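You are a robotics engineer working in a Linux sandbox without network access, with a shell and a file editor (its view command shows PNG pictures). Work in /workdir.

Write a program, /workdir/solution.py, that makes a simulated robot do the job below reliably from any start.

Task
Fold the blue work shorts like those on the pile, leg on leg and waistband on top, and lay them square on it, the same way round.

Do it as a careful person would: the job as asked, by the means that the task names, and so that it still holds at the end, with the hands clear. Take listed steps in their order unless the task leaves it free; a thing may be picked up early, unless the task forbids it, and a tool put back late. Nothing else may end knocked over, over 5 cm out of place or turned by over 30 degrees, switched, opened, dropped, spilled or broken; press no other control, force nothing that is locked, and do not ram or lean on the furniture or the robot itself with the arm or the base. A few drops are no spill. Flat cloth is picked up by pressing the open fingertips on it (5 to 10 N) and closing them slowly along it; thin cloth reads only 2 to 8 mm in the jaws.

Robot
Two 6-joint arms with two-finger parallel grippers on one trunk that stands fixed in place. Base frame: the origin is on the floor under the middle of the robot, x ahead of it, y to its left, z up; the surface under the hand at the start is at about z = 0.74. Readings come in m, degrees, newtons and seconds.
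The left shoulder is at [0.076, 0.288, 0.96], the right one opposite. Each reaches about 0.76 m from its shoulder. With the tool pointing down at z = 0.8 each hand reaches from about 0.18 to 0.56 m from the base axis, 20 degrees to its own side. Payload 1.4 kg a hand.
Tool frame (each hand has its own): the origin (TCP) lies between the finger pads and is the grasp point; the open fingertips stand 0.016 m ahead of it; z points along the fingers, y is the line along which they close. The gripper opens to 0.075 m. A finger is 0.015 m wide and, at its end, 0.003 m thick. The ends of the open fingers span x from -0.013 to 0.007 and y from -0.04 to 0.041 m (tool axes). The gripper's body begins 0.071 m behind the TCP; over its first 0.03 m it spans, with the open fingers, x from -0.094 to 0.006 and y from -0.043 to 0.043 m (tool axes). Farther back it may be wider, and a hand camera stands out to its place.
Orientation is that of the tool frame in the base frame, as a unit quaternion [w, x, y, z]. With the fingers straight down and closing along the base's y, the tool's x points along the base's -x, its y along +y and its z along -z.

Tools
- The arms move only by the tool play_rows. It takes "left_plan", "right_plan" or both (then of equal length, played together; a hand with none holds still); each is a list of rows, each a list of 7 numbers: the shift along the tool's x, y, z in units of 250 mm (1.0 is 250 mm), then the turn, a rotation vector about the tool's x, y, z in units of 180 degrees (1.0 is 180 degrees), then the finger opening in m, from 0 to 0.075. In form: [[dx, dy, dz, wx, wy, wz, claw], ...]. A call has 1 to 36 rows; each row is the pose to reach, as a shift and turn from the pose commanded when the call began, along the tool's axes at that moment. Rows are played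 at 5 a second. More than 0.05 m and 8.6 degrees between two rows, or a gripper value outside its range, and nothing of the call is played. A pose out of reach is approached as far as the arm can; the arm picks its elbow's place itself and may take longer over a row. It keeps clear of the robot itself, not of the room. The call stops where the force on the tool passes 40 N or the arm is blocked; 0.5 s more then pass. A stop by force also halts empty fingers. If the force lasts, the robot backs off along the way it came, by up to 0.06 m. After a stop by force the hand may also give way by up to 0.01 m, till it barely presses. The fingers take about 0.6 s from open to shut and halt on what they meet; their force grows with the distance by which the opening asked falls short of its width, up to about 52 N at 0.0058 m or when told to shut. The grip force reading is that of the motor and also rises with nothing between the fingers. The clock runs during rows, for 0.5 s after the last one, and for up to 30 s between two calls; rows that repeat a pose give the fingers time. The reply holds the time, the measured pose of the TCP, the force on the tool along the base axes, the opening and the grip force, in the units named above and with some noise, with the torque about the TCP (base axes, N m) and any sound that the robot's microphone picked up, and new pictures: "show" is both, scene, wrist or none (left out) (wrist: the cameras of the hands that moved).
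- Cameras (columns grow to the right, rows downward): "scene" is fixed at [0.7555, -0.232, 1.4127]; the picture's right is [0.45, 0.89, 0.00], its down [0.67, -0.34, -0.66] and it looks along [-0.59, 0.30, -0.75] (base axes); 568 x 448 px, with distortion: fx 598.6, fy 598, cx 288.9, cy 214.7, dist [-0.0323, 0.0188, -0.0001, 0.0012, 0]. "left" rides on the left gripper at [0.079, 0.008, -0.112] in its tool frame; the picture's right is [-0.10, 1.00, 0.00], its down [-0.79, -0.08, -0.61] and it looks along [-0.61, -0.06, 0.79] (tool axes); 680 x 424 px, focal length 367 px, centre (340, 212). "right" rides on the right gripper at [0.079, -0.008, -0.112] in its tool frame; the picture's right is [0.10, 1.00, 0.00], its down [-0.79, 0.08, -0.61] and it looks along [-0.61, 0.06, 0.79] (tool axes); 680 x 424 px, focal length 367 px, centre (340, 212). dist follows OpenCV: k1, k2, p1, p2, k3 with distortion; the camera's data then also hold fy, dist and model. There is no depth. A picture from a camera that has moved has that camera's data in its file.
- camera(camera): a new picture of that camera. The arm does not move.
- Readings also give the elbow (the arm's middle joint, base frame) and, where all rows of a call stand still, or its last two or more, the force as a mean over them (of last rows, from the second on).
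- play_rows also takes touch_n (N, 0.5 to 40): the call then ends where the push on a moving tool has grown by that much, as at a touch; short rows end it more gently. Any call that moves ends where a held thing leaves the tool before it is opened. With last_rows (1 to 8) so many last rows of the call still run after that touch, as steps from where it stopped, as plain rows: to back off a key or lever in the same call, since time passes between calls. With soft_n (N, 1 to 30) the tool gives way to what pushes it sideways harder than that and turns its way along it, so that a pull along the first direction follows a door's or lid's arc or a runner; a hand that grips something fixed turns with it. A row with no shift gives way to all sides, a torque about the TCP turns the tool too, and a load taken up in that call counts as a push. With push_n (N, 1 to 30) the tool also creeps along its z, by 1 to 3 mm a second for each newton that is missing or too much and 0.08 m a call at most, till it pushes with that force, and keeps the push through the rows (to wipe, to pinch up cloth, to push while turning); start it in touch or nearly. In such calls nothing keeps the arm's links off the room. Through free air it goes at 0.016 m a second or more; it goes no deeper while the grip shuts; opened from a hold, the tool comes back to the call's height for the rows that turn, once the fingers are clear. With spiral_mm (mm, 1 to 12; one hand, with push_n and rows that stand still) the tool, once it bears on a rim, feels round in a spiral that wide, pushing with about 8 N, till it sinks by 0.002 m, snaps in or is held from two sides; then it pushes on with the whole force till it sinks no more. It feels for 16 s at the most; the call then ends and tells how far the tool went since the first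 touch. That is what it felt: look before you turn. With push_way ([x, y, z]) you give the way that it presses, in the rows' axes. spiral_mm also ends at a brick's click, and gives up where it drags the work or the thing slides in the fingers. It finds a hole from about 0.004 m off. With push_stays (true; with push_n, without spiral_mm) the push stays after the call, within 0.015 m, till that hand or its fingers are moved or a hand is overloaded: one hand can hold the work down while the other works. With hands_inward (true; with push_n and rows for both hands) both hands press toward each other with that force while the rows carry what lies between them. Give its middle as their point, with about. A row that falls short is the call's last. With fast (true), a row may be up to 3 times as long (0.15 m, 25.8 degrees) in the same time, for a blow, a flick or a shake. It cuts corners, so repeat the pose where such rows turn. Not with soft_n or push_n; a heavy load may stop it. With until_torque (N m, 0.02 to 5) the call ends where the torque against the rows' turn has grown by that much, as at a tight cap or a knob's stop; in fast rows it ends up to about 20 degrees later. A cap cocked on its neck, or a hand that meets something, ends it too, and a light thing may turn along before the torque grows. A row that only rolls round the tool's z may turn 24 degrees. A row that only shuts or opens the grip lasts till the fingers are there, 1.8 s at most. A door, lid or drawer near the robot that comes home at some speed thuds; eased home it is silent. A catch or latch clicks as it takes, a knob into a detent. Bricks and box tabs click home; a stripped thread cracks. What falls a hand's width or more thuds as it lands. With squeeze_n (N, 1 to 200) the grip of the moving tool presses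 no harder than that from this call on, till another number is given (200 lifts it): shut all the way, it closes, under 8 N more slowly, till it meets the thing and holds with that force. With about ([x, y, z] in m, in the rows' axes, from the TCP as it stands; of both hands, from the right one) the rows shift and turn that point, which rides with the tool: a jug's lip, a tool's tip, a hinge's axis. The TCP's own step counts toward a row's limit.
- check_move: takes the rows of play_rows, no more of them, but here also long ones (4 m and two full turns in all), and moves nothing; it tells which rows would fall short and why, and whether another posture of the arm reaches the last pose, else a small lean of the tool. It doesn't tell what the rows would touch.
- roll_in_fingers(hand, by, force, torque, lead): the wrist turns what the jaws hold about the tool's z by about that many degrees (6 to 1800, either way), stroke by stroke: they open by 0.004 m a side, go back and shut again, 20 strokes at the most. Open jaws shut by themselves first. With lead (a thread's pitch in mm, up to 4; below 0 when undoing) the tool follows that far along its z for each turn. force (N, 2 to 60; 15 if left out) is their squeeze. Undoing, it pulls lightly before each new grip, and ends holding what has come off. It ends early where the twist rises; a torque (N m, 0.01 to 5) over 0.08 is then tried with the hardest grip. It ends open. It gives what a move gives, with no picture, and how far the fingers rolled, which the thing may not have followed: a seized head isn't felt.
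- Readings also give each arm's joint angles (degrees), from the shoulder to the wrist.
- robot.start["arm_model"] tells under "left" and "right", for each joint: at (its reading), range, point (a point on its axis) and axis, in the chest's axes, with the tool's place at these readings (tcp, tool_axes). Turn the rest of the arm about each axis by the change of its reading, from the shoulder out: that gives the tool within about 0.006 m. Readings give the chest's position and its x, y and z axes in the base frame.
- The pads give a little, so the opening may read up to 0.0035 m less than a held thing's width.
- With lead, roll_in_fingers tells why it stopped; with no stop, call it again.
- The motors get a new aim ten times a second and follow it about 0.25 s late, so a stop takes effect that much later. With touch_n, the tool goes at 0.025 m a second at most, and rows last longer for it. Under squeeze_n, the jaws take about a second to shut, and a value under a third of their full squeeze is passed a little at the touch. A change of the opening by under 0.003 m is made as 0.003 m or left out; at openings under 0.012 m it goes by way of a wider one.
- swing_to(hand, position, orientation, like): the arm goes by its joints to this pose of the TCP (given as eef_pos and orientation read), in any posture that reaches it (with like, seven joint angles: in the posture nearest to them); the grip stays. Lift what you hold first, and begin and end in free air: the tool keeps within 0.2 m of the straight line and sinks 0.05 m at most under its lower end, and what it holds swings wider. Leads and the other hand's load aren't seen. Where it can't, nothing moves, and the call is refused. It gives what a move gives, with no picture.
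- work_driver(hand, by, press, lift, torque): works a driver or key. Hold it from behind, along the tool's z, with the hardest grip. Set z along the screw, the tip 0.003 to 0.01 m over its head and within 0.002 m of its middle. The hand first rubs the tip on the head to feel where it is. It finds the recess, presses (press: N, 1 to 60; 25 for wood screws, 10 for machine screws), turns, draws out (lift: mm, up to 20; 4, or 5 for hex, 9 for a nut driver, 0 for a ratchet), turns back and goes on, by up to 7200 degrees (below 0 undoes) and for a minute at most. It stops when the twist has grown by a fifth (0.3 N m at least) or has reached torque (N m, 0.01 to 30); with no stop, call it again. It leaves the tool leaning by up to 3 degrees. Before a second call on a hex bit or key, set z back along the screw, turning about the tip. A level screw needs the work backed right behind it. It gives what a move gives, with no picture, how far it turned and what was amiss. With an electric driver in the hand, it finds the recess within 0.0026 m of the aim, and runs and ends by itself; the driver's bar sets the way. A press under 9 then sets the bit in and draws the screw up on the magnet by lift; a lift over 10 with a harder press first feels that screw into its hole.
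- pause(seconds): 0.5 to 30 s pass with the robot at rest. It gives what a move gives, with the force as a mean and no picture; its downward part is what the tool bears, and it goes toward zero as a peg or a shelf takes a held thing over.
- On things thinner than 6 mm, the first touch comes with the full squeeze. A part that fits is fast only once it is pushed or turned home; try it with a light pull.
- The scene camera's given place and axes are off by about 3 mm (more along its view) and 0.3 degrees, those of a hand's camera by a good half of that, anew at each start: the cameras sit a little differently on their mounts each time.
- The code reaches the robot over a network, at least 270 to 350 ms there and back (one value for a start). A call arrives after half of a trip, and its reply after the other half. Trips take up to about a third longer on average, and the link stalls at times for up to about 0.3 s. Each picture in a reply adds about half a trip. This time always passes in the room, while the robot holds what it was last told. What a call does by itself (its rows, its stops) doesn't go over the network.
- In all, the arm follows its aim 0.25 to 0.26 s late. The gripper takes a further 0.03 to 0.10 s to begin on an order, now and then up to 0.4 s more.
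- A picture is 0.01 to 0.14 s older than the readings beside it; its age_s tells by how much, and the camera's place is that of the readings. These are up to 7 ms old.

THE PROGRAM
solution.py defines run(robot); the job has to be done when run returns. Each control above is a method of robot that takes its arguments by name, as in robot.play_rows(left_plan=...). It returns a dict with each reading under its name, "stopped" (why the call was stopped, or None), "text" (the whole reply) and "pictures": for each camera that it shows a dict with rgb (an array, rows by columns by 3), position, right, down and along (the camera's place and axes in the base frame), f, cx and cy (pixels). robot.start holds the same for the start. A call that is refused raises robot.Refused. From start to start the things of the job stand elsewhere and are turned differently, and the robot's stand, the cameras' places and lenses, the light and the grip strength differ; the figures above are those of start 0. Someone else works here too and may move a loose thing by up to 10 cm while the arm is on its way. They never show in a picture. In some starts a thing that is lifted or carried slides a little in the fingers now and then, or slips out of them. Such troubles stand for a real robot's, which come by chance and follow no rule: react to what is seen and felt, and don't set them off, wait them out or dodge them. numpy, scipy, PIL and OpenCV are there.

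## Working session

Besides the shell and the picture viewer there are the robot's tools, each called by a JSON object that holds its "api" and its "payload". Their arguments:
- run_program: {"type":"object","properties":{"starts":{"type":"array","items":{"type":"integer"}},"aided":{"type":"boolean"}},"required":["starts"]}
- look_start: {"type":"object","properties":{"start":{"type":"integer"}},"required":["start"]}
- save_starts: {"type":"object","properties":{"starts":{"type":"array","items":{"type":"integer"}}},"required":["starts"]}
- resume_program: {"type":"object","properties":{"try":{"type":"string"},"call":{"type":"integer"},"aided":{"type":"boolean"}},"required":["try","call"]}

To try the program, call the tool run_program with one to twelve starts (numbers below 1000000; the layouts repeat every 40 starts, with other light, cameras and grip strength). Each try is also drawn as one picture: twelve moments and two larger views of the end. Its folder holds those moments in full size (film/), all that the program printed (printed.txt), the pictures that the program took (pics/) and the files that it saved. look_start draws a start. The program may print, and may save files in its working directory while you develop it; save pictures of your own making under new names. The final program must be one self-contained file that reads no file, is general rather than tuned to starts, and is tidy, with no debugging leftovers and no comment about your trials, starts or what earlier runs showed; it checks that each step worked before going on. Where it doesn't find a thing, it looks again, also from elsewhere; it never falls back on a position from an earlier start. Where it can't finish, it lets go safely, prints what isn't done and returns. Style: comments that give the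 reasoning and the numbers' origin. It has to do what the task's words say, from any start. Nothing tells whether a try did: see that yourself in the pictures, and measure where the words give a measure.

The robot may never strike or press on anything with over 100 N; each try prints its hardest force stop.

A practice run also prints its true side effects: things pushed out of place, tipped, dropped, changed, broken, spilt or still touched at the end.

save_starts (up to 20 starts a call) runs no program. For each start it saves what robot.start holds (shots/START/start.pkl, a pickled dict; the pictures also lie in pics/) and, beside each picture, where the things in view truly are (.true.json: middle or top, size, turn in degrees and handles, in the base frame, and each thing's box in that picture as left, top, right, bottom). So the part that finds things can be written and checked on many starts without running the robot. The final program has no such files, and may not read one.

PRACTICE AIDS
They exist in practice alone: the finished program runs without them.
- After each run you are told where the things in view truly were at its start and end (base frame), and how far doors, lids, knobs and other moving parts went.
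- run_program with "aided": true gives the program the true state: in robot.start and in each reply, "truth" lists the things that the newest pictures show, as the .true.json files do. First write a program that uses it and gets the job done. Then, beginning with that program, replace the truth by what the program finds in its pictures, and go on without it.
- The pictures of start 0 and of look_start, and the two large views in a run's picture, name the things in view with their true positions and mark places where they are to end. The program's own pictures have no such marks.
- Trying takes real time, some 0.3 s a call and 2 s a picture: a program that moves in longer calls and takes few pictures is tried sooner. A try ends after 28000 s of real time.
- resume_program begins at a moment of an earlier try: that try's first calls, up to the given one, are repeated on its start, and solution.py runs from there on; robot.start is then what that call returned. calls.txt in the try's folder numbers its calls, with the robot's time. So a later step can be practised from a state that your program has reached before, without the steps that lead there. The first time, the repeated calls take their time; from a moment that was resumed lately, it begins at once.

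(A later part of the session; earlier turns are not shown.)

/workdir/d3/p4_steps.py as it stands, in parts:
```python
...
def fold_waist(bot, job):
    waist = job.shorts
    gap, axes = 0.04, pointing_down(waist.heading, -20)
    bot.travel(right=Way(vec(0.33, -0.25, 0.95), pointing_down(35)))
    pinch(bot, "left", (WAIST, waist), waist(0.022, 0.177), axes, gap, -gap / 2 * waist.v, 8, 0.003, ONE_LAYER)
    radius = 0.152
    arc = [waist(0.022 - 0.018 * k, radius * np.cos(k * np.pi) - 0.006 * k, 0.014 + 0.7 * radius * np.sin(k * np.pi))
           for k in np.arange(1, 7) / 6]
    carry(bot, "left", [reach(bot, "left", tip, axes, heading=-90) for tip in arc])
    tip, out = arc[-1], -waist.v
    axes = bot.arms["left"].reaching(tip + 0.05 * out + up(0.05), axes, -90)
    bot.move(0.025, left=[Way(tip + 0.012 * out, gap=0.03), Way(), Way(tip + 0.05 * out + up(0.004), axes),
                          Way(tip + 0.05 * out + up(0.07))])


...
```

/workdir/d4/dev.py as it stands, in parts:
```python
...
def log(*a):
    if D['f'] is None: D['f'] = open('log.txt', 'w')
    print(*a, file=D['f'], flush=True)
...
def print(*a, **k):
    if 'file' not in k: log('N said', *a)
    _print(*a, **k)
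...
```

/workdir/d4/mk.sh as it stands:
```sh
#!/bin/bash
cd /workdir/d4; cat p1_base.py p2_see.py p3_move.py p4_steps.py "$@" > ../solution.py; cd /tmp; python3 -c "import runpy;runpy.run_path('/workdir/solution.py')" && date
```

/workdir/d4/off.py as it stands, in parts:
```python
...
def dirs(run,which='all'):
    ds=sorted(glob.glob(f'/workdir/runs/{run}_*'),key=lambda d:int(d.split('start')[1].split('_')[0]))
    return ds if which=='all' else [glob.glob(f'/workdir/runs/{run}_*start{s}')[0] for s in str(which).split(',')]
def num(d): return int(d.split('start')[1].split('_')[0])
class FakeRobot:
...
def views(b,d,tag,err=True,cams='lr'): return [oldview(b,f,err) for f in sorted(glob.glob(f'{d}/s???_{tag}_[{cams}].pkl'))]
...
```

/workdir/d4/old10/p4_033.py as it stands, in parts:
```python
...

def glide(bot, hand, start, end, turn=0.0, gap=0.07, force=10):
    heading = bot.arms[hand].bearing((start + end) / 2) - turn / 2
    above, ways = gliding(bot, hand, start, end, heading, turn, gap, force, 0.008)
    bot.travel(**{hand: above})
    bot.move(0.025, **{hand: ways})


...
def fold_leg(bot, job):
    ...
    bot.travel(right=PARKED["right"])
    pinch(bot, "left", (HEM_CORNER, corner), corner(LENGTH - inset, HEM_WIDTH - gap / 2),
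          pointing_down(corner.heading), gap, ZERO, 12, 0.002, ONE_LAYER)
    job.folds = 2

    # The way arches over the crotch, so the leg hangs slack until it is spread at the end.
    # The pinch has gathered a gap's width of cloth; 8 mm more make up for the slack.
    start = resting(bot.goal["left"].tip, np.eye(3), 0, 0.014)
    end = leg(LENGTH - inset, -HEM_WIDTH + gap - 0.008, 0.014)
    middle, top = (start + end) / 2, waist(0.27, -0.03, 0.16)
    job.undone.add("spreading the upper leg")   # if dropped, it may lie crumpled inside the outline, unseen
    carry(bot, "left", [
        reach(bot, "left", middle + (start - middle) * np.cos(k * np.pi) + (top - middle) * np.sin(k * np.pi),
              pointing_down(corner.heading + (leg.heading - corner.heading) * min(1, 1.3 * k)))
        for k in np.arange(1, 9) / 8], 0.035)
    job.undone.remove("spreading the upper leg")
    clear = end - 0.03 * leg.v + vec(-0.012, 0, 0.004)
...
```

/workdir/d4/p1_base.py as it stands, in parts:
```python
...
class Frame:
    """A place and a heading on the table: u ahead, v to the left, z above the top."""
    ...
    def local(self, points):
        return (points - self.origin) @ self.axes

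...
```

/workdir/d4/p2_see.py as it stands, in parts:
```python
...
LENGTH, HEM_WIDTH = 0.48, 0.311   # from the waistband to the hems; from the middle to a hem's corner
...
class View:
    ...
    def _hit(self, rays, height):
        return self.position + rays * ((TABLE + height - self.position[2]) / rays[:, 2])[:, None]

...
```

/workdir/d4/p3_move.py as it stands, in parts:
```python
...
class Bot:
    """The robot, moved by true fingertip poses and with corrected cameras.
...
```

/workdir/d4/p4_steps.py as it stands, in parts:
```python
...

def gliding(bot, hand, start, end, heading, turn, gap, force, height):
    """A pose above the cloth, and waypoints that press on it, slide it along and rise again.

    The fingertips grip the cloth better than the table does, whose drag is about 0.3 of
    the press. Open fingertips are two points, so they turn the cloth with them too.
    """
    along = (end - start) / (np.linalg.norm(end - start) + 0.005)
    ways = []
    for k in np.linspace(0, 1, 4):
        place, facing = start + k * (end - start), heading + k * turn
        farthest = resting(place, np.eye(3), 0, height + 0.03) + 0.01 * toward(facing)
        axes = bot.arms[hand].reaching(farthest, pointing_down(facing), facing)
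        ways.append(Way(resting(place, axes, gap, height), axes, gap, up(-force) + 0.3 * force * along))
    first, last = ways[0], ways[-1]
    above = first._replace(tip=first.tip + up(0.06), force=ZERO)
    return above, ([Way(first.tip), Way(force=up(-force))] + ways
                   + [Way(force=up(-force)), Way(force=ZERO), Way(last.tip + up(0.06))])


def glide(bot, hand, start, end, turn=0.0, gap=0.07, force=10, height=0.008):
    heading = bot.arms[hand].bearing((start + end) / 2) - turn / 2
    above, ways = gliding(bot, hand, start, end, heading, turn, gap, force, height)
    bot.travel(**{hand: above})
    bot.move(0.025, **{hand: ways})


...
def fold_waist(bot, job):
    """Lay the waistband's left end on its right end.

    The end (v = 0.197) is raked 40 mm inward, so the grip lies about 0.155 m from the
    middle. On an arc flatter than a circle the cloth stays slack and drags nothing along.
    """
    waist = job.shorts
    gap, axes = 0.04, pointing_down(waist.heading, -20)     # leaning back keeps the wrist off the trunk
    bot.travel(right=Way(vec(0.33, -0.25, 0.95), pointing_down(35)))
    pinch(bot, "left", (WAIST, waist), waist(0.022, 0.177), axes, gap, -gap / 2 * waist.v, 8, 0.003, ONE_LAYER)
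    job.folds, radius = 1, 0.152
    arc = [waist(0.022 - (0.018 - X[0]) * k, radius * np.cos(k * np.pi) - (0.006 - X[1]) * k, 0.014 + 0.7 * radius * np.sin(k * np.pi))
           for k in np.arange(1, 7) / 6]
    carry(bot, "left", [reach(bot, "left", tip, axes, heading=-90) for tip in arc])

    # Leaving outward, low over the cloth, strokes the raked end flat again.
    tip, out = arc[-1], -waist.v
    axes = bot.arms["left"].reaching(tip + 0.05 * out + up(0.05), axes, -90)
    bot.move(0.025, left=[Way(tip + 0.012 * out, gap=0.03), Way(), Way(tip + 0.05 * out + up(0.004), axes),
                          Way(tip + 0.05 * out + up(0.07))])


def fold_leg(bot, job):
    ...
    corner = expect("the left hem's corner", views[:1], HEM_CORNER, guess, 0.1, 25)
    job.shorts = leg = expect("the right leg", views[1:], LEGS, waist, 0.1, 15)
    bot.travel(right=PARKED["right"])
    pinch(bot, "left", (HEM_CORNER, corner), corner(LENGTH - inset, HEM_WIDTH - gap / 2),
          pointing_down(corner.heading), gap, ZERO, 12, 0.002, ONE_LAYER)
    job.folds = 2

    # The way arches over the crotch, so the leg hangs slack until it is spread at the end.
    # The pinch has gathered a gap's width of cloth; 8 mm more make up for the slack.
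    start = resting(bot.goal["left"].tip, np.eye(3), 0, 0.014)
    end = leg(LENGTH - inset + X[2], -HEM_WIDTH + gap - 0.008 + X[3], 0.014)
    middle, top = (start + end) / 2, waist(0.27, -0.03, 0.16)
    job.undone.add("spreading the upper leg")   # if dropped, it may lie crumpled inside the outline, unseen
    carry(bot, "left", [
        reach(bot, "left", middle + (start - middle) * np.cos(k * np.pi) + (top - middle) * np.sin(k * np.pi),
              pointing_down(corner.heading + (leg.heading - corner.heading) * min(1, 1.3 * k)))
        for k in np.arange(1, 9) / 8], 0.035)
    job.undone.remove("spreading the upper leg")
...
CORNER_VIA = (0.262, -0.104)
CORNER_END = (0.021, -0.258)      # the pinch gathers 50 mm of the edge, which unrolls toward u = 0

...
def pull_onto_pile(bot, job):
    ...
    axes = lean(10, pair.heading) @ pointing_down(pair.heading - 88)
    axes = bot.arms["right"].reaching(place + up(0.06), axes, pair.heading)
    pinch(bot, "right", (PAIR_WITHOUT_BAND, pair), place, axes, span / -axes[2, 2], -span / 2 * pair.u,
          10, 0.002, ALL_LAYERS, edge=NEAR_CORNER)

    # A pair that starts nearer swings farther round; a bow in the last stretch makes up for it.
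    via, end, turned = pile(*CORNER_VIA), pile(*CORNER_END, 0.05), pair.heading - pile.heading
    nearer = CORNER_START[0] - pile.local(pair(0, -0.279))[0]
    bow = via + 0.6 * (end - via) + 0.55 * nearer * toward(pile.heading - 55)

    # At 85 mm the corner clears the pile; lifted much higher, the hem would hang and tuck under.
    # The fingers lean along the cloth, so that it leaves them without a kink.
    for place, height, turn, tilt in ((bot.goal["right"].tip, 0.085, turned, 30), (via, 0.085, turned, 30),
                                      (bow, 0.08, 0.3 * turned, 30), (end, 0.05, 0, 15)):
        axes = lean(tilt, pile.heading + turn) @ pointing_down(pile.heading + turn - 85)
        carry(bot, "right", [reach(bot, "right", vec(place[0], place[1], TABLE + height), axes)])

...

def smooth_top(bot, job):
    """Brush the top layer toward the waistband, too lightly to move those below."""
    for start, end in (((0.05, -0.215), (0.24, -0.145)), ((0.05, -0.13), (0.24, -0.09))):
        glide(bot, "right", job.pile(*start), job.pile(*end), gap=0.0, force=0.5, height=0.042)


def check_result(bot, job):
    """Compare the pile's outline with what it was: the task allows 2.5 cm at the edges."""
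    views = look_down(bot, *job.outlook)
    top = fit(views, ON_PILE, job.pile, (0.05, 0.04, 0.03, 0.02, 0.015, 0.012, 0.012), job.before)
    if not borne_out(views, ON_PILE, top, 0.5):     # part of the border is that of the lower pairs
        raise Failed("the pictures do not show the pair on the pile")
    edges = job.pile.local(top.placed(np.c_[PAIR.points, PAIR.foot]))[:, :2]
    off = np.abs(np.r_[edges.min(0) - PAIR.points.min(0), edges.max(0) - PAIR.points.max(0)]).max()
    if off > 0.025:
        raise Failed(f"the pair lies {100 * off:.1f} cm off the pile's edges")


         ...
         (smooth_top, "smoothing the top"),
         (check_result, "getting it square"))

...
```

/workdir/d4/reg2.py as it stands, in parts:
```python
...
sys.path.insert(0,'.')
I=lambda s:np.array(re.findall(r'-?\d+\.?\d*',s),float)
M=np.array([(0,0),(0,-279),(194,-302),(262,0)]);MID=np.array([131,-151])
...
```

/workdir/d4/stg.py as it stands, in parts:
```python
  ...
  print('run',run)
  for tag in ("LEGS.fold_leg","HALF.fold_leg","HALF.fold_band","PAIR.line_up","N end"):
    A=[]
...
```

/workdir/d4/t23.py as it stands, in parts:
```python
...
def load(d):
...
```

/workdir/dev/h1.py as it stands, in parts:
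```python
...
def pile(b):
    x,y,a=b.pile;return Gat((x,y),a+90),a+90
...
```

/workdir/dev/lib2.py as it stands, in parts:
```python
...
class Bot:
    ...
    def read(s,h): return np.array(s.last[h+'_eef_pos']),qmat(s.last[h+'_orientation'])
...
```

```bash
cd /workdir/d4; python3 - <<'EOF'
import numpy as np
def sim(su,bow,L=190,th0=51+36):
    a,b=np.array([256,-96.]),np.array([21,-258.]);m=np.array([262,-104.])+0.6*(b-np.array([262,-104.]))+bow*np.array([np.cos(np.radians(-55)),np.sin(np.radians(-55))])+(1,8)
    P=[np.array([su-15,85.]),a,m,b];th=np.radians(th0)
    for p,q in zip(P,P[1:]):
        for k in range(200):
            d=(q-p)/200;th-=(-np.sin(th)*d[0]+np.cos(th)*d[1])/L
    return np.degrees(th)-51
for su,bow in((205,0),(160,0),(160,25),(205,10),(160,10)):print(su,bow,round(sim(su,bow),2))
EOF
for r in 021 022 023 024; do for d in ../runs/${r}_*; do [ -f $d/log.txt ] && echo $r ${d##*start} $(grep "^N start" $d/log.txt | tail -1 | cut -d'(' -f1) $(grep "^N top seen" $d/log.txt | head -1 | cut -d'H' -f1); done; done | awk '{gsub(/[][]/," ");print}' | sort -k5 -n | head -24
```

```text
205 0 0.57
160 0 3.31
160 25 0.08
205 10 -0.68
160 10 2.04
024 179 N start  162. 70.  34.8 N top seen  -4 1 2 8  true  -5 3 0 
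024 219 N start  163. 74.  35.3 N top seen  -1 -3 3 8  true  -2 -3 2 
024 185 N start  168. 76.  36.3 N top seen  -7 4 5 21  true  -8 5 5 
024 225 N start  170. 78.  37.1 N top seen  -8 -5 3 17  true  -8 1 2 
024 80 N start  191. 69.  35.5 N top seen   0 3 5 13  true  -1 7 2 
022 119 N start  192. 77.  34.5 N top seen   1 2 3 10  true  -1 4 2 
023 145 N start  192. 66.  31.0
023 139 N start  194. 70.  33.1 N top seen   1 4 5 15  true  0 6 4 
022 112 N start  196. 80.  33.6 N top seen  -8 9 4 19  true  -12 14 3 
022 39 N start  197. 78.  33.9 N top seen   2 6 3 13  true  -2 8 2 
024 199 N start  197. 80.  34.2 N top seen  -9 -3 4 18  true  -7 5 3 
023 152 N start  198. 80.  35.3 N top seen  -11 -9 0 12  true  -9 -2 0 
022 38 N start  199. 78.  34.9 N top seen   5 -6 0 6  true   4 -1 0 
024 192 N start  199. 76.  34.1 N top seen  -7 -8 2 13  true  -6 0 1 
022 12 N start  200. 85.  32.4 N top seen   1 -2 0 2  true  -2 3 0 
022 34 N start  201. 75.  34.9 N top seen   2 7 5 17  true  -4 2 3 
022 37 N start  203. 71.  36.8 N top seen   0 -7 2 6  true   0 -2 1 
024 115 N start  203. 75.  35.7 N top seen   15 -10 0 16  true  13 1 -3 
024 154 N start  203. 77.  35.2 N top seen  -1 -5 1 4  true   0 -5 0 
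022 35 N start  204. 75.  38.3 N top seen  24 16 3 26  true  21 14 0 
024 62 N start  204. 72.  36.0 N top seen   8 -3 -1 10  true   8 6 -1 
022 36 N start  205. 77.  36.2 N top seen  8 5 2 9  true   3 13 -2 
023 41 N start  207. 74.  38.0 N top seen  -9 -8 1 13  true  -7 -1 0 
023 159 N start  208. 81.  36.0 N top seen  -4 -3 2 10  true  0 3 2 
```

```bash
cd /workdir/d4; cat > t51.py <<'EOF'
import sys,glob,pickle,cv2,numpy as np
ims=[]
for t in sys.argv[1].split(','):
    d=glob.glob('/workdir/runs/'+t.replace(':','_start'))[0]
    for pat in sys.argv[2].split(','):
        n,i=pat.split(':');f=sorted(glob.glob(d+f'/s*_{n}.pkl'))[int(i)];im=pickle.load(open(f,'rb'))['rgb'][:,:,::-1].astype(np.float32)
        b=(im[...,0]-im[...,2])/(im[...,0]+im[...,2]+8)>0.2;b=cv2.morphologyEx(b.astype(np.uint8),cv2.MORPH_OPEN,np.ones((5,5)))
        y,x=np.nonzero(b);cx,cy=(x.min()+x.max())/2,(y.min()+y.max())/2;w=max(x.max()-x.min(),(y.max()-y.min())*3/2)*1.05
        M=np.array([[450/w,0,225-cx*450/w],[0,450/w,150-cy*450/w]]);c=cv2.warpAffine(np.clip(im*1.4,0,255).astype(np.uint8),M,(450,300),flags=cv2.INTER_CUBIC)
        cv2.putText(c,t,(4,16),0,0.6,(0,0,255),1);ims.append(c)
k=len(sys.argv[2].split(','))*int(sys.argv[3]) if len(sys.argv)>3 else len(sys.argv[2].split(','))
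while len(ims)%k: ims.append(0*ims[0])
cv2.imwrite('/workdir/pics/m.jpg',np.vstack([np.hstack(ims[i:i+k]) for i in range(0,len(ims),k)]))
EOF
python3 t51.py 042:1046,034:12,034:75,042:1051,041:1051 foldband_l:0,foldband_r:0,unrollband_l:0,unrollband_l:-1
```

```text
(no output)
```

View /workdir/pics/m.jpg

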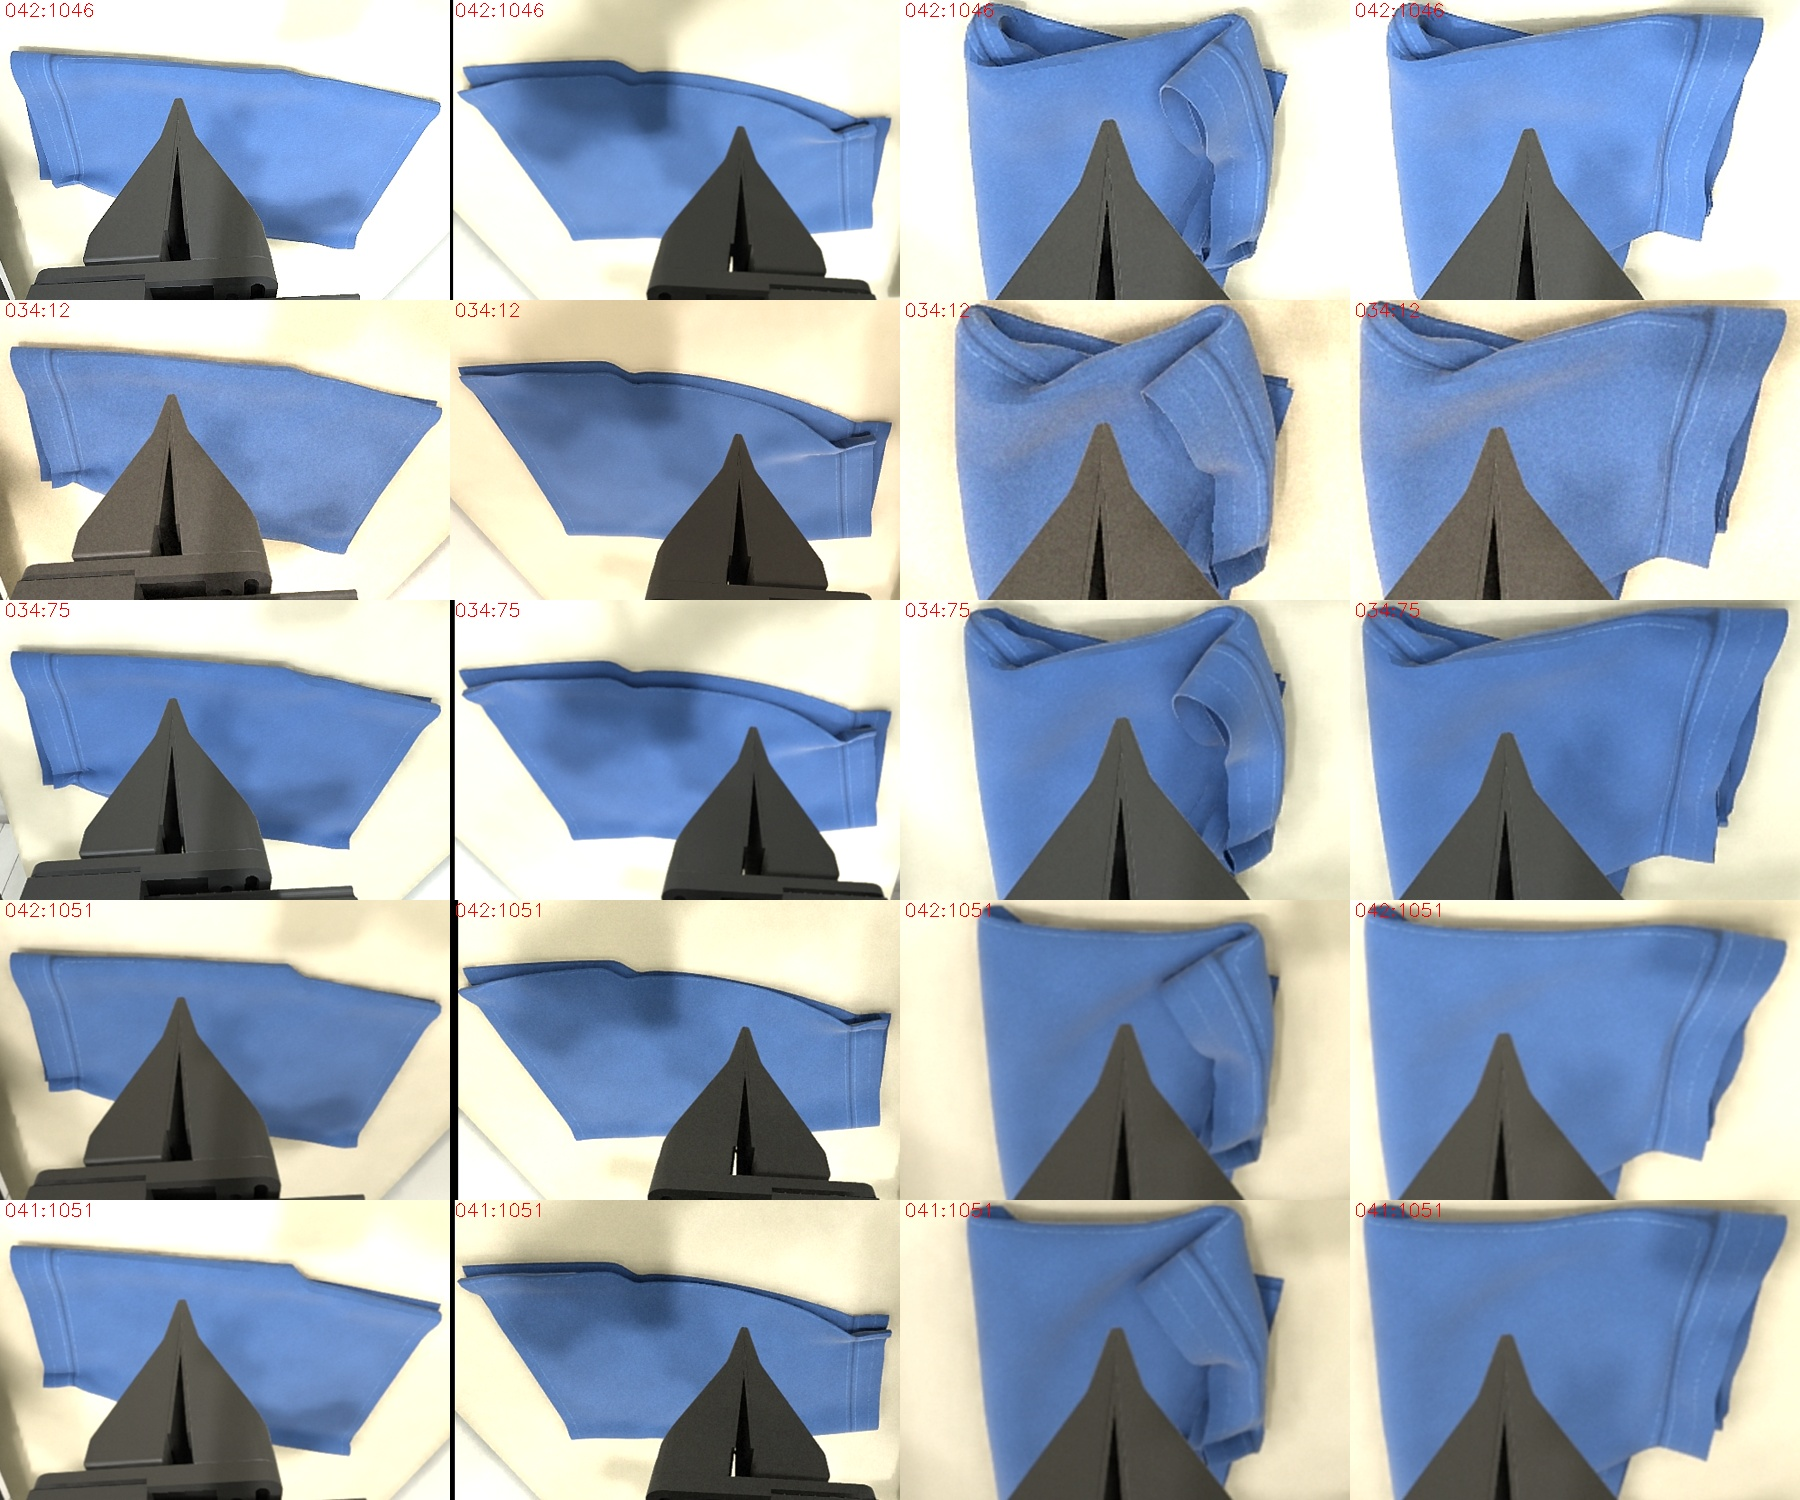

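```bash
cd /workdir/d4; cat off.py | head -50
```

```text
import pickle,glob,os,sys,json,time
for f in ('p1_base.py','p2_see.py','p3_move.py'): exec(open('/workdir/d4/'+f).read())
np.set_printoptions(precision=3,suppress=True,linewidth=200)
def dirs(run,which='all'):
    ds=sorted(glob.glob(f'/workdir/runs/{run}_*'),key=lambda d:int(d.split('start')[1].split('_')[0]))
    return ds if which=='all' else [glob.glob(f'/workdir/runs/{run}_*start{s}')[0] for s in str(which).split(',')]
def num(d): return int(d.split('start')[1].split('_')[0])
class FakeRobot:
    def __init__(s,k): s.start=pickle.load(open(f'/workdir/shots/{k%40}/start.pkl','rb'))
def oldview(b,f,err=True):
    p=pickle.load(open(f,'rb'));b.reply=p['read']
    if err:
        for h in HANDS: b.arms[h].error=p['x'][h]
    b.reply=dict(b.reply,pictures={p['cam']:p});return b.view(p['cam'])
def views(b,d,tag,err=True,cams='lr'): return [oldview(b,f,err) for f in sorted(glob.glob(f'{d}/s???_{tag}_[{cams}].pkl'))]
def shorts(b): return [t for t in b.reply['truth'] if 'own_corners' in t][0]
def tframe(b):
    c=np.array(shorts(b)['own_corners']);return Frame((c[2]+c[3])/2,heading_of(c[2]-c[3])-90)
def diff(a,t): return np.round(np.r_[t.local(a.origin)[:2]*1000,a.heading-t.heading],1)
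def ortho(V,pics,x,y,res,z):
    X,Y=np.meshgrid(np.arange(x[1],x[0],-res),np.arange(y[1],y[0],-res),indexing='ij');P=np.stack([X,Y,np.full_like(X,TABLE+z)],-1)
    best=np.zeros(X.shape);out=np.zeros(X.shape+(3,),np.uint8)
    for v,rgb in zip(V,pics):
        s=(P-v.position)@v.axes.T;uv=(s[...,:2]/np.maximum(s[...,2:],1e-3)*v.focal+v.centre).clip(-9,9999).astype(np.float32)
        im=cv2.remap(np.ascontiguousarray(rgb[:,:,::-1]),uv[...,0],uv[...,1],cv2.INTER_LINEAR)
        m=cv2.morphologyEx((v.kind==0).astype(np.uint8),cv2.MORPH_OPEN,np.ones((7,7)));m=cv2.dilate(m,np.ones((5,5)))
        ok=cv2.remap((1-0.95*m).astype(np.float32),uv[...,0],uv[...,1],cv2.INTER_NEAREST)
        d=P-v.position;w=ok*np.abs(d[...,2])/(d**2).sum(-1);k=w>best;out[k]=im[k];best[k]=w[k]
    return np.clip(255*(out/255.)**0.8,0,255).astype(np.uint8)
def dots(im,P,x,y,res,col):
    r=np.rint((x[1]-P[:,0])/res).astype(int);c=np.rint((y[1]-P[:,1])/res).astype(int);k=(r>=0)&(r<im.shape[0])&(c>=0)&(c<im.shape[1]);im[r[k],c[k]]=col
def world(o,f): return f.origin[:2]+o.points@f.axes[:2,:2].T
def grid(ims,cols,out='/workdir/pics/m.jpg'):
    h=max(i.shape[0] for i in ims);w=max(i.shape[1] for i in ims);ims=[np.pad(i,((0,h-i.shape[0]+2),(0,w-i.shape[1]+2),(0,0))) for i in ims]
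    while len(ims)%cols: ims.append(ims[0]*0)
    cv2.imwrite(out,np.vstack([np.hstack(ims[i:i+cols]) for i in range(0,len(ims),cols)]),[cv2.IMWRITE_JPEG_QUALITY,90])
def label(im,t): cv2.putText(im,t,(4,14),0,0.5,(0,0,255),1,cv2.LINE_AA);return im
```

```bash
cd /workdir/d4; cat > t52.py <<'EOF'
from off import *
import re
I=lambda s:np.array(re.findall(r'-?\d+\.?\d*',s),float)
b=Bot(FakeRobot(0));out=[]
for run in sys.argv[1:]:
  for d in dirs(run):
    L=open(d+'/log.txt').read().split('\n');G=lambda t:[l for l in L if l.startswith('N '+t)]
    if not G('end') or 'HR' not in G('end')[-1] or not G('PAIR.line_up'): continue
    l=G('HALF.fold_band')[0];f=I(l[l.index('('):l.index(')')]);F=Frame(f[:2]/1000,f[2]);T=I(l[l.index('HR'):])
    v=views(b,d,'foldband',cams='l')[0];rays=v.border@v.axes;P=F.local(v._hit(rays,0.003))[:,:2]*1000;P=P[P[:,1]>-70]
    m=lambda a,c:np.median(P[(P[:,0]>a)&(P[:,0]<c),1]) if ((P[:,0]>a)&(P[:,0]<c)).any() else np.nan
    e=G('PAIR.line_up')[-1];E=I(e[e.index('HR'):]);z=G('end')[-1];Z=I(z[z.index('HR'):])
    out.append((run,num(d),m(20,100),m(130,200),m(250,285),m(330,380),m(420,465),T[6]-T[9],T[7]-T[10],T[3]-T[0],T[4]-T[1],E[15],Z[15],E[6]-E[9]))
for o in sorted(out,key=lambda o:-o[11])[:14]: print(o[0],o[1],'edge',np.round(o[2:7]),'step',round(o[4]-o[5]),'dW',o[7:9],'dH',o[9:11],'top',o[11:13])
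for run in sys.argv[1:]:
    A=np.array([o[2:] for o in out if o[0]==run],float);print(run,len(A),'edge',np.nanmean(A[:,:5],0).round(),'step',np.sort(A[:,2]-A[:,3]).round().astype(int),'dW',A[:,5:7].mean(0).round(),'dH',A[:,7:9].mean(0).round(),'top',np.sort(A[:,9]).astype(int))
EOF
python3 t52.py 025 026 027 031 034 036 038 039 040 041 042 2>&1 | sed 's/np.float64//g'
```

```text
042 1075 edge [-13.  -8.  -4. -19. -29.] step 16 dW ((19.0), (-7.0)) dH ((14.0), (19.0)) top ((69.0), (65.0))
026 11 edge [-17. -13.  -9. -15. -20.] step 6 dW ((5.0), (22.0)) dH ((-127.0), (194.0)) top ((68.0), (73.0))
031 115 edge [-10. -10.  -8. -22. -29.] step 14 dW ((17.0), (6.0)) dH ((-1.0), (10.0)) top ((58.0), (77.0))
034 12 edge [-10.  -8.  -8. -19. -32.] step 10 dW ((22.0), (7.0)) dH ((-11.0), (5.0)) top ((51.0), (78.0))
042 1046 edge [-10.  -9.  -9. -17. -29.] step 7 dW ((25.0), (-3.0)) dH ((9.0), (21.0)) top ((47.0), (75.0))
034 75 edge [ -9.  -7.  -8. -19. -32.] step 11 dW ((21.0), (12.0)) dH ((-6.0), (20.0)) top ((44.0), (73.0))
031 1019 edge [ -6.  -8. -12. -21. -34.] step 9 dW ((9.0), (25.0)) dH ((-6.0), (7.0)) top ((42.0), (73.0))
039 1076 edge [-15.  -7.  -6. -16. -33.] step 10 dW ((4.0), (26.0)) dH ((-16.0), (13.0)) top ((41.0), (68.0))
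039 1075 edge [-11.  -9. -10. -22. -29.] step 12 dW ((13.0), (16.0)) dH ((-9.0), (10.0)) top ((40.0), (63.0))
042 1076 edge [-16. -12.  -7. -19. -32.] step 12 dW ((17.0), (3.0)) dH ((-2.0), (18.0)) top ((40.0), (67.0))
036 1019 edge [-17. -12.  -7. -18. -30.] step 11 dW ((21.0), (3.0)) dH ((11.0), (18.0)) top ((39.0), (65.0))
039 1059 edge [ -7.  -6. -13. -20. -34.] step 8 dW ((12.0), (18.0)) dH ((-12.0), (1.0)) top ((39.0), (71.0))
040 1075 edge [-10. -11.  -9. -23. -30.] step 14 dW ((11.0), (12.0)) dH ((-6.0), (11.0)) top ((39.0), (67.0))
031 92 edge [-13.  -7.  -5. -21. -30.] step 16 dW ((5.0), (10.0)) dH ((-20.0), (4.0)) top ((38.0), (65.0))
Traceback (most recent call last):
  File "/workdir/d4/t52.py", line 16, in <module>
    A=np.array([o[2:] for o in out if o[0]==run],float);print(run,len(A),'edge',np.nanmean(A[:,:5],0).round(),'step',np.sort(A[:,2]-A[:,3]).round().astype(int),'dW',A[:,5:7].mean(0).round(),'dH',A[:,7:9].mean(0).round(),'top',np.sort(A[:,9]).astype(int))
                                                                                           ~^^^^^^
IndexError: too many indices for array: array is 1-dimensional, but 2 were indexed
```

```bash
cd /workdir/d4; python3 t52.py 031 034 036 038 039 040 041 042 2>&1 | tail -8; grep -E "^N (PAIR|end|gap)" ../runs/042_start1075/log.txt | cut -c1-170;  python3 t51.py 042:1075,031:115,031:1019 foldband_l:0,foldband_r:0,unrollband_l:0,unrollband_l:-1
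```

```text
                   18                   18 -9223372036854775808] dW [ 9. 11.] dH [-8.  6.] top [31 32 32 32 32 32 33 36 36 38 42 58]
034 8 edge [-11.  -9.  -9. -20. -32.] step [ 8  9  9 10 11 12 13 13] dW [21. 10.] dH [-6. 10.] top [32 34 34 35 36 36 44 51]
036 8 edge [-12.  -9.  -6. -20. -32.] step [ 8 11 14 14 15 16 17 17] dW [12.  9.] dH [ 5. 18.] top [33 33 33 33 36 37 37 39]
038 6 edge [-12.  -8.  -7. -21. -31.] step [10 11 14 17 17 18] dW [ 6. 13.] dH [-8. 12.] top [32 33 33 34 35 35]
039 9 edge [-11.  -8.  -7. -21. -31.] step [ 8 10 12 15 15 15 15 17 19] dW [ 7. 13.] dH [-8.  8.] top [32 33 34 35 36 38 39 40 41]
040 9 edge [-10.  -9.  -8. -23. -32.] step [10 12 13 14 16 17 17 17 18] dW [ 7. 14.] dH [-7.  8.] top [31 31 33 33 33 34 34 36 39]
041 9 edge [-10.  -7.  -7. -21. -32.] step [ 8 10 10 11 16 17 17 17 19] dW [ 6. 16.] dH [-8. 10.] top [30 31 32 33 33 35 36 37 38]
042 10 edge [-14. -11.  -7. -21. -31.] step [ 7  8 12 13 14 15 15 16 17 17] dW [18. -6.] dH [ 8. 18.] top [33 34 35 35 35 36 37 40 47 69]
N gap 6.2
N gap 3.2
N gap 7.0
N PAIR_WITHOUT_BAND.unroll_band (360 190 0.0) 0.68 0.0 HR(196 -306 4) HL(206 -283 28) WL(177 -160 53) WR(144 -148 41) N(141 -101 69) top 77
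N PAIR_WITHOUT_BAND.unroll_band (362 192 -0.8) 0.84 0.0 HR(198 -305 4) HL(208 -282 28) WL(270 -157 4) WR(230 -145 47) N(253 -49 40) top 68
N PAIR.line_up (249 -195 42.5) 0.75 0.08 HR(201 -307 3) HL(210 -285 27) WL(269 -161 3) WR(227 -148 49) N(252 -52 39) top 69
N gap 7.3
N end (263 -506 9.1) HR(204 -298 32) HL(199 -303 45) WL(264 -182 34) WR(240 -193 53) N(265 -15 59) top 65
```

View /workdir/pics/m.jpg

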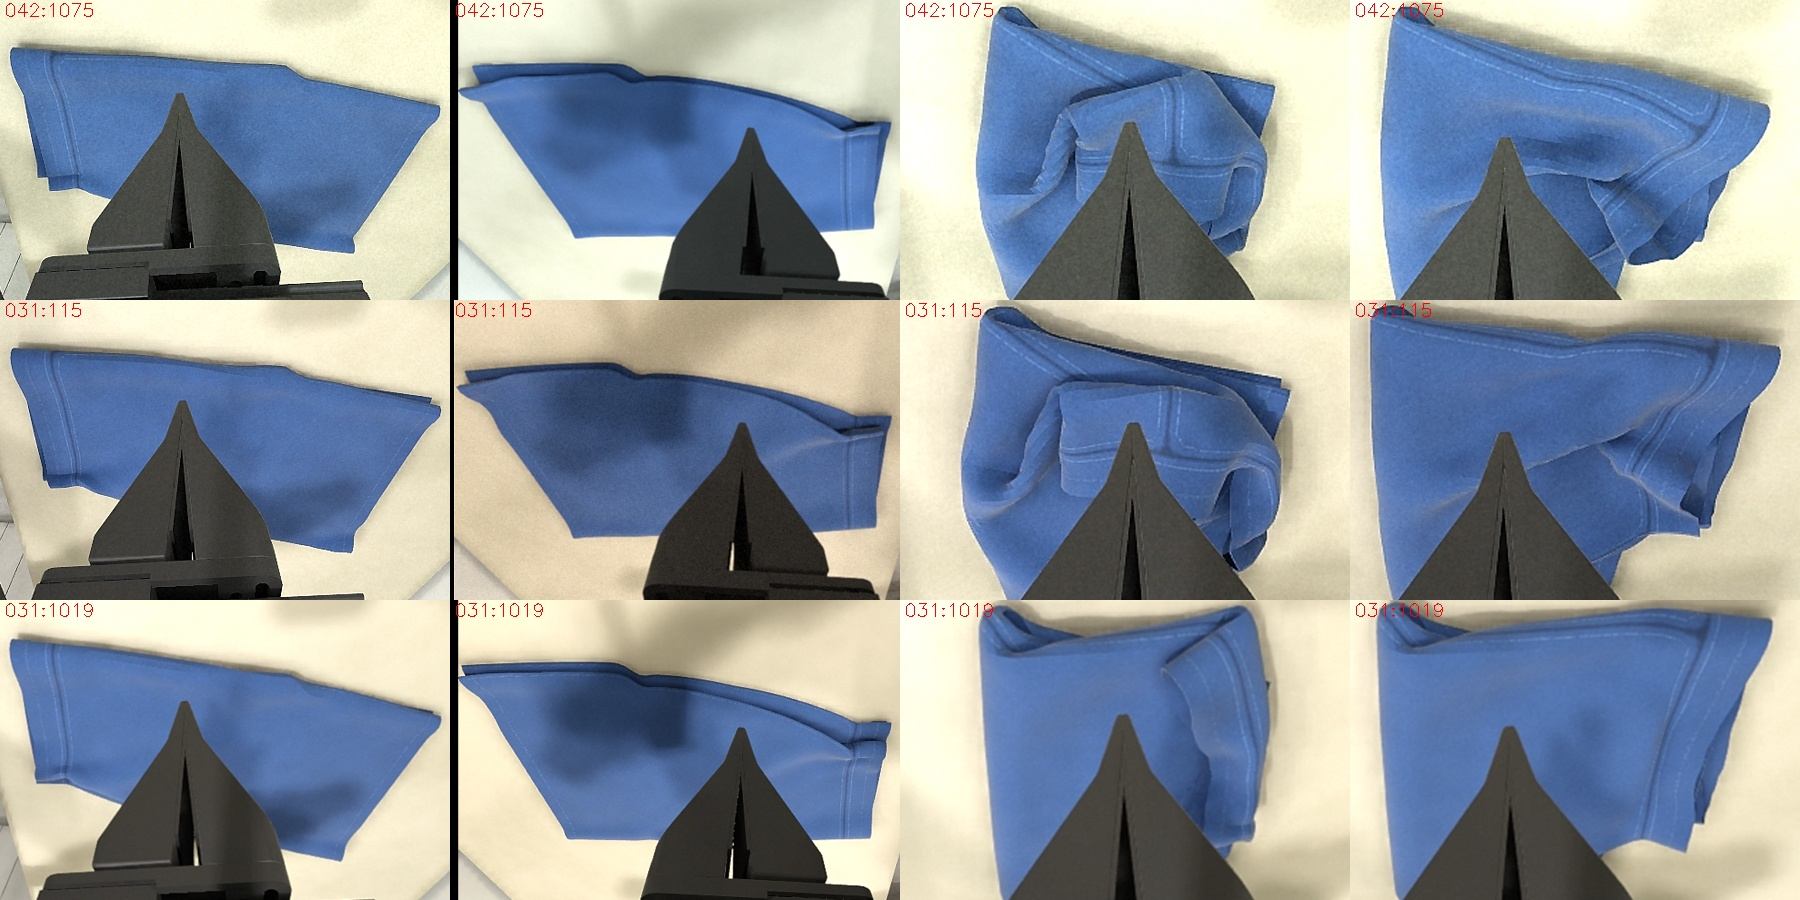

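```bash
cd /workdir/d4; cp old10/p4_033.py p4_steps.py; python3 - <<'EOF'
s=open('p4_steps.py').read()
def rep(a,b):
    global s
    assert s.count(a)==1,a
    s=s.replace(a,b)
rep('''def glide(bot, hand, start, end, turn=0.0, gap=0.07, force=10):''','''def glide(bot, hand, start, end, turn=0.0, gap=0.07, force=10, height=0.008):''')
rep('''heading, turn, gap, force, 0.008)''','''heading, turn, gap, force, height)''')
rep('''    middle. On an arc flatter than a circle the cloth stays slack and drags nothing along.
''','''    middle. On an arc flatter than a circle the cloth stays slack and drags nothing along.
    This half becomes the inner layer of the next fold, whose way round is shorter; so that
    it will not peep out then, it is laid on turned by 2.5 degrees about the crotch.
''')
rep('''waist(0.022 - 0.018 * k, radius * np.cos(k * np.pi) - 0.006 * k,''','''waist(0.022 - 0.011 * k, radius * np.cos(k * np.pi) - 0.018 * k,''')
rep('''    # The pinch has gathered a gap's width of cloth; 8 mm more make up for the slack.
''','''    # The pinch has gathered a gap's width of cloth; 8 mm more make up for the slack, and
    # the half's turn about the crotch moves the corner 12 mm ahead and 5 mm inward.
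''')
rep('''leg(LENGTH - inset, -HEM_WIDTH + gap - 0.008, 0.014)''','''leg(LENGTH - inset + 0.012, -HEM_WIDTH + gap - 0.008 + 0.005, 0.014)''')
rep('''CORNER_END = (0.021, -0.258) ''','''CORNER_END = (0.019, -0.261) ''')
rep('''0.55 * nearer''','''0.28 * nearer''')
rep('''def check_result(bot, job):''','''def smooth_top(bot, job):
    """Stroke the top layer toward the waistband, as the pinch has drawn it back by about 1 cm.

    Under 4 N it follows a third of the stroke while the layers below stay. The pile and the
    pressed pair stand 39 mm high.
    """
    glide(bot, "right", job.pile(0.195, -0.155), job.pile(0.227, -0.149), gap=0.0, force=4, height=0.039)


def check_result(bot, job):''')
rep('''         (check_result, "getting it square"))''','''         (smooth_top, "smoothing its top"),
         (check_result, "getting it square"))''')
open('p4_steps.py','w').write(s)
EOF
./mk.sh dev.py; python3 dry.py 19 2>&1 | tail -3
```

```text
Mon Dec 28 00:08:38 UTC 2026
start 19
The shorts are folded and lie square on the pile.
  clock 212 0
```

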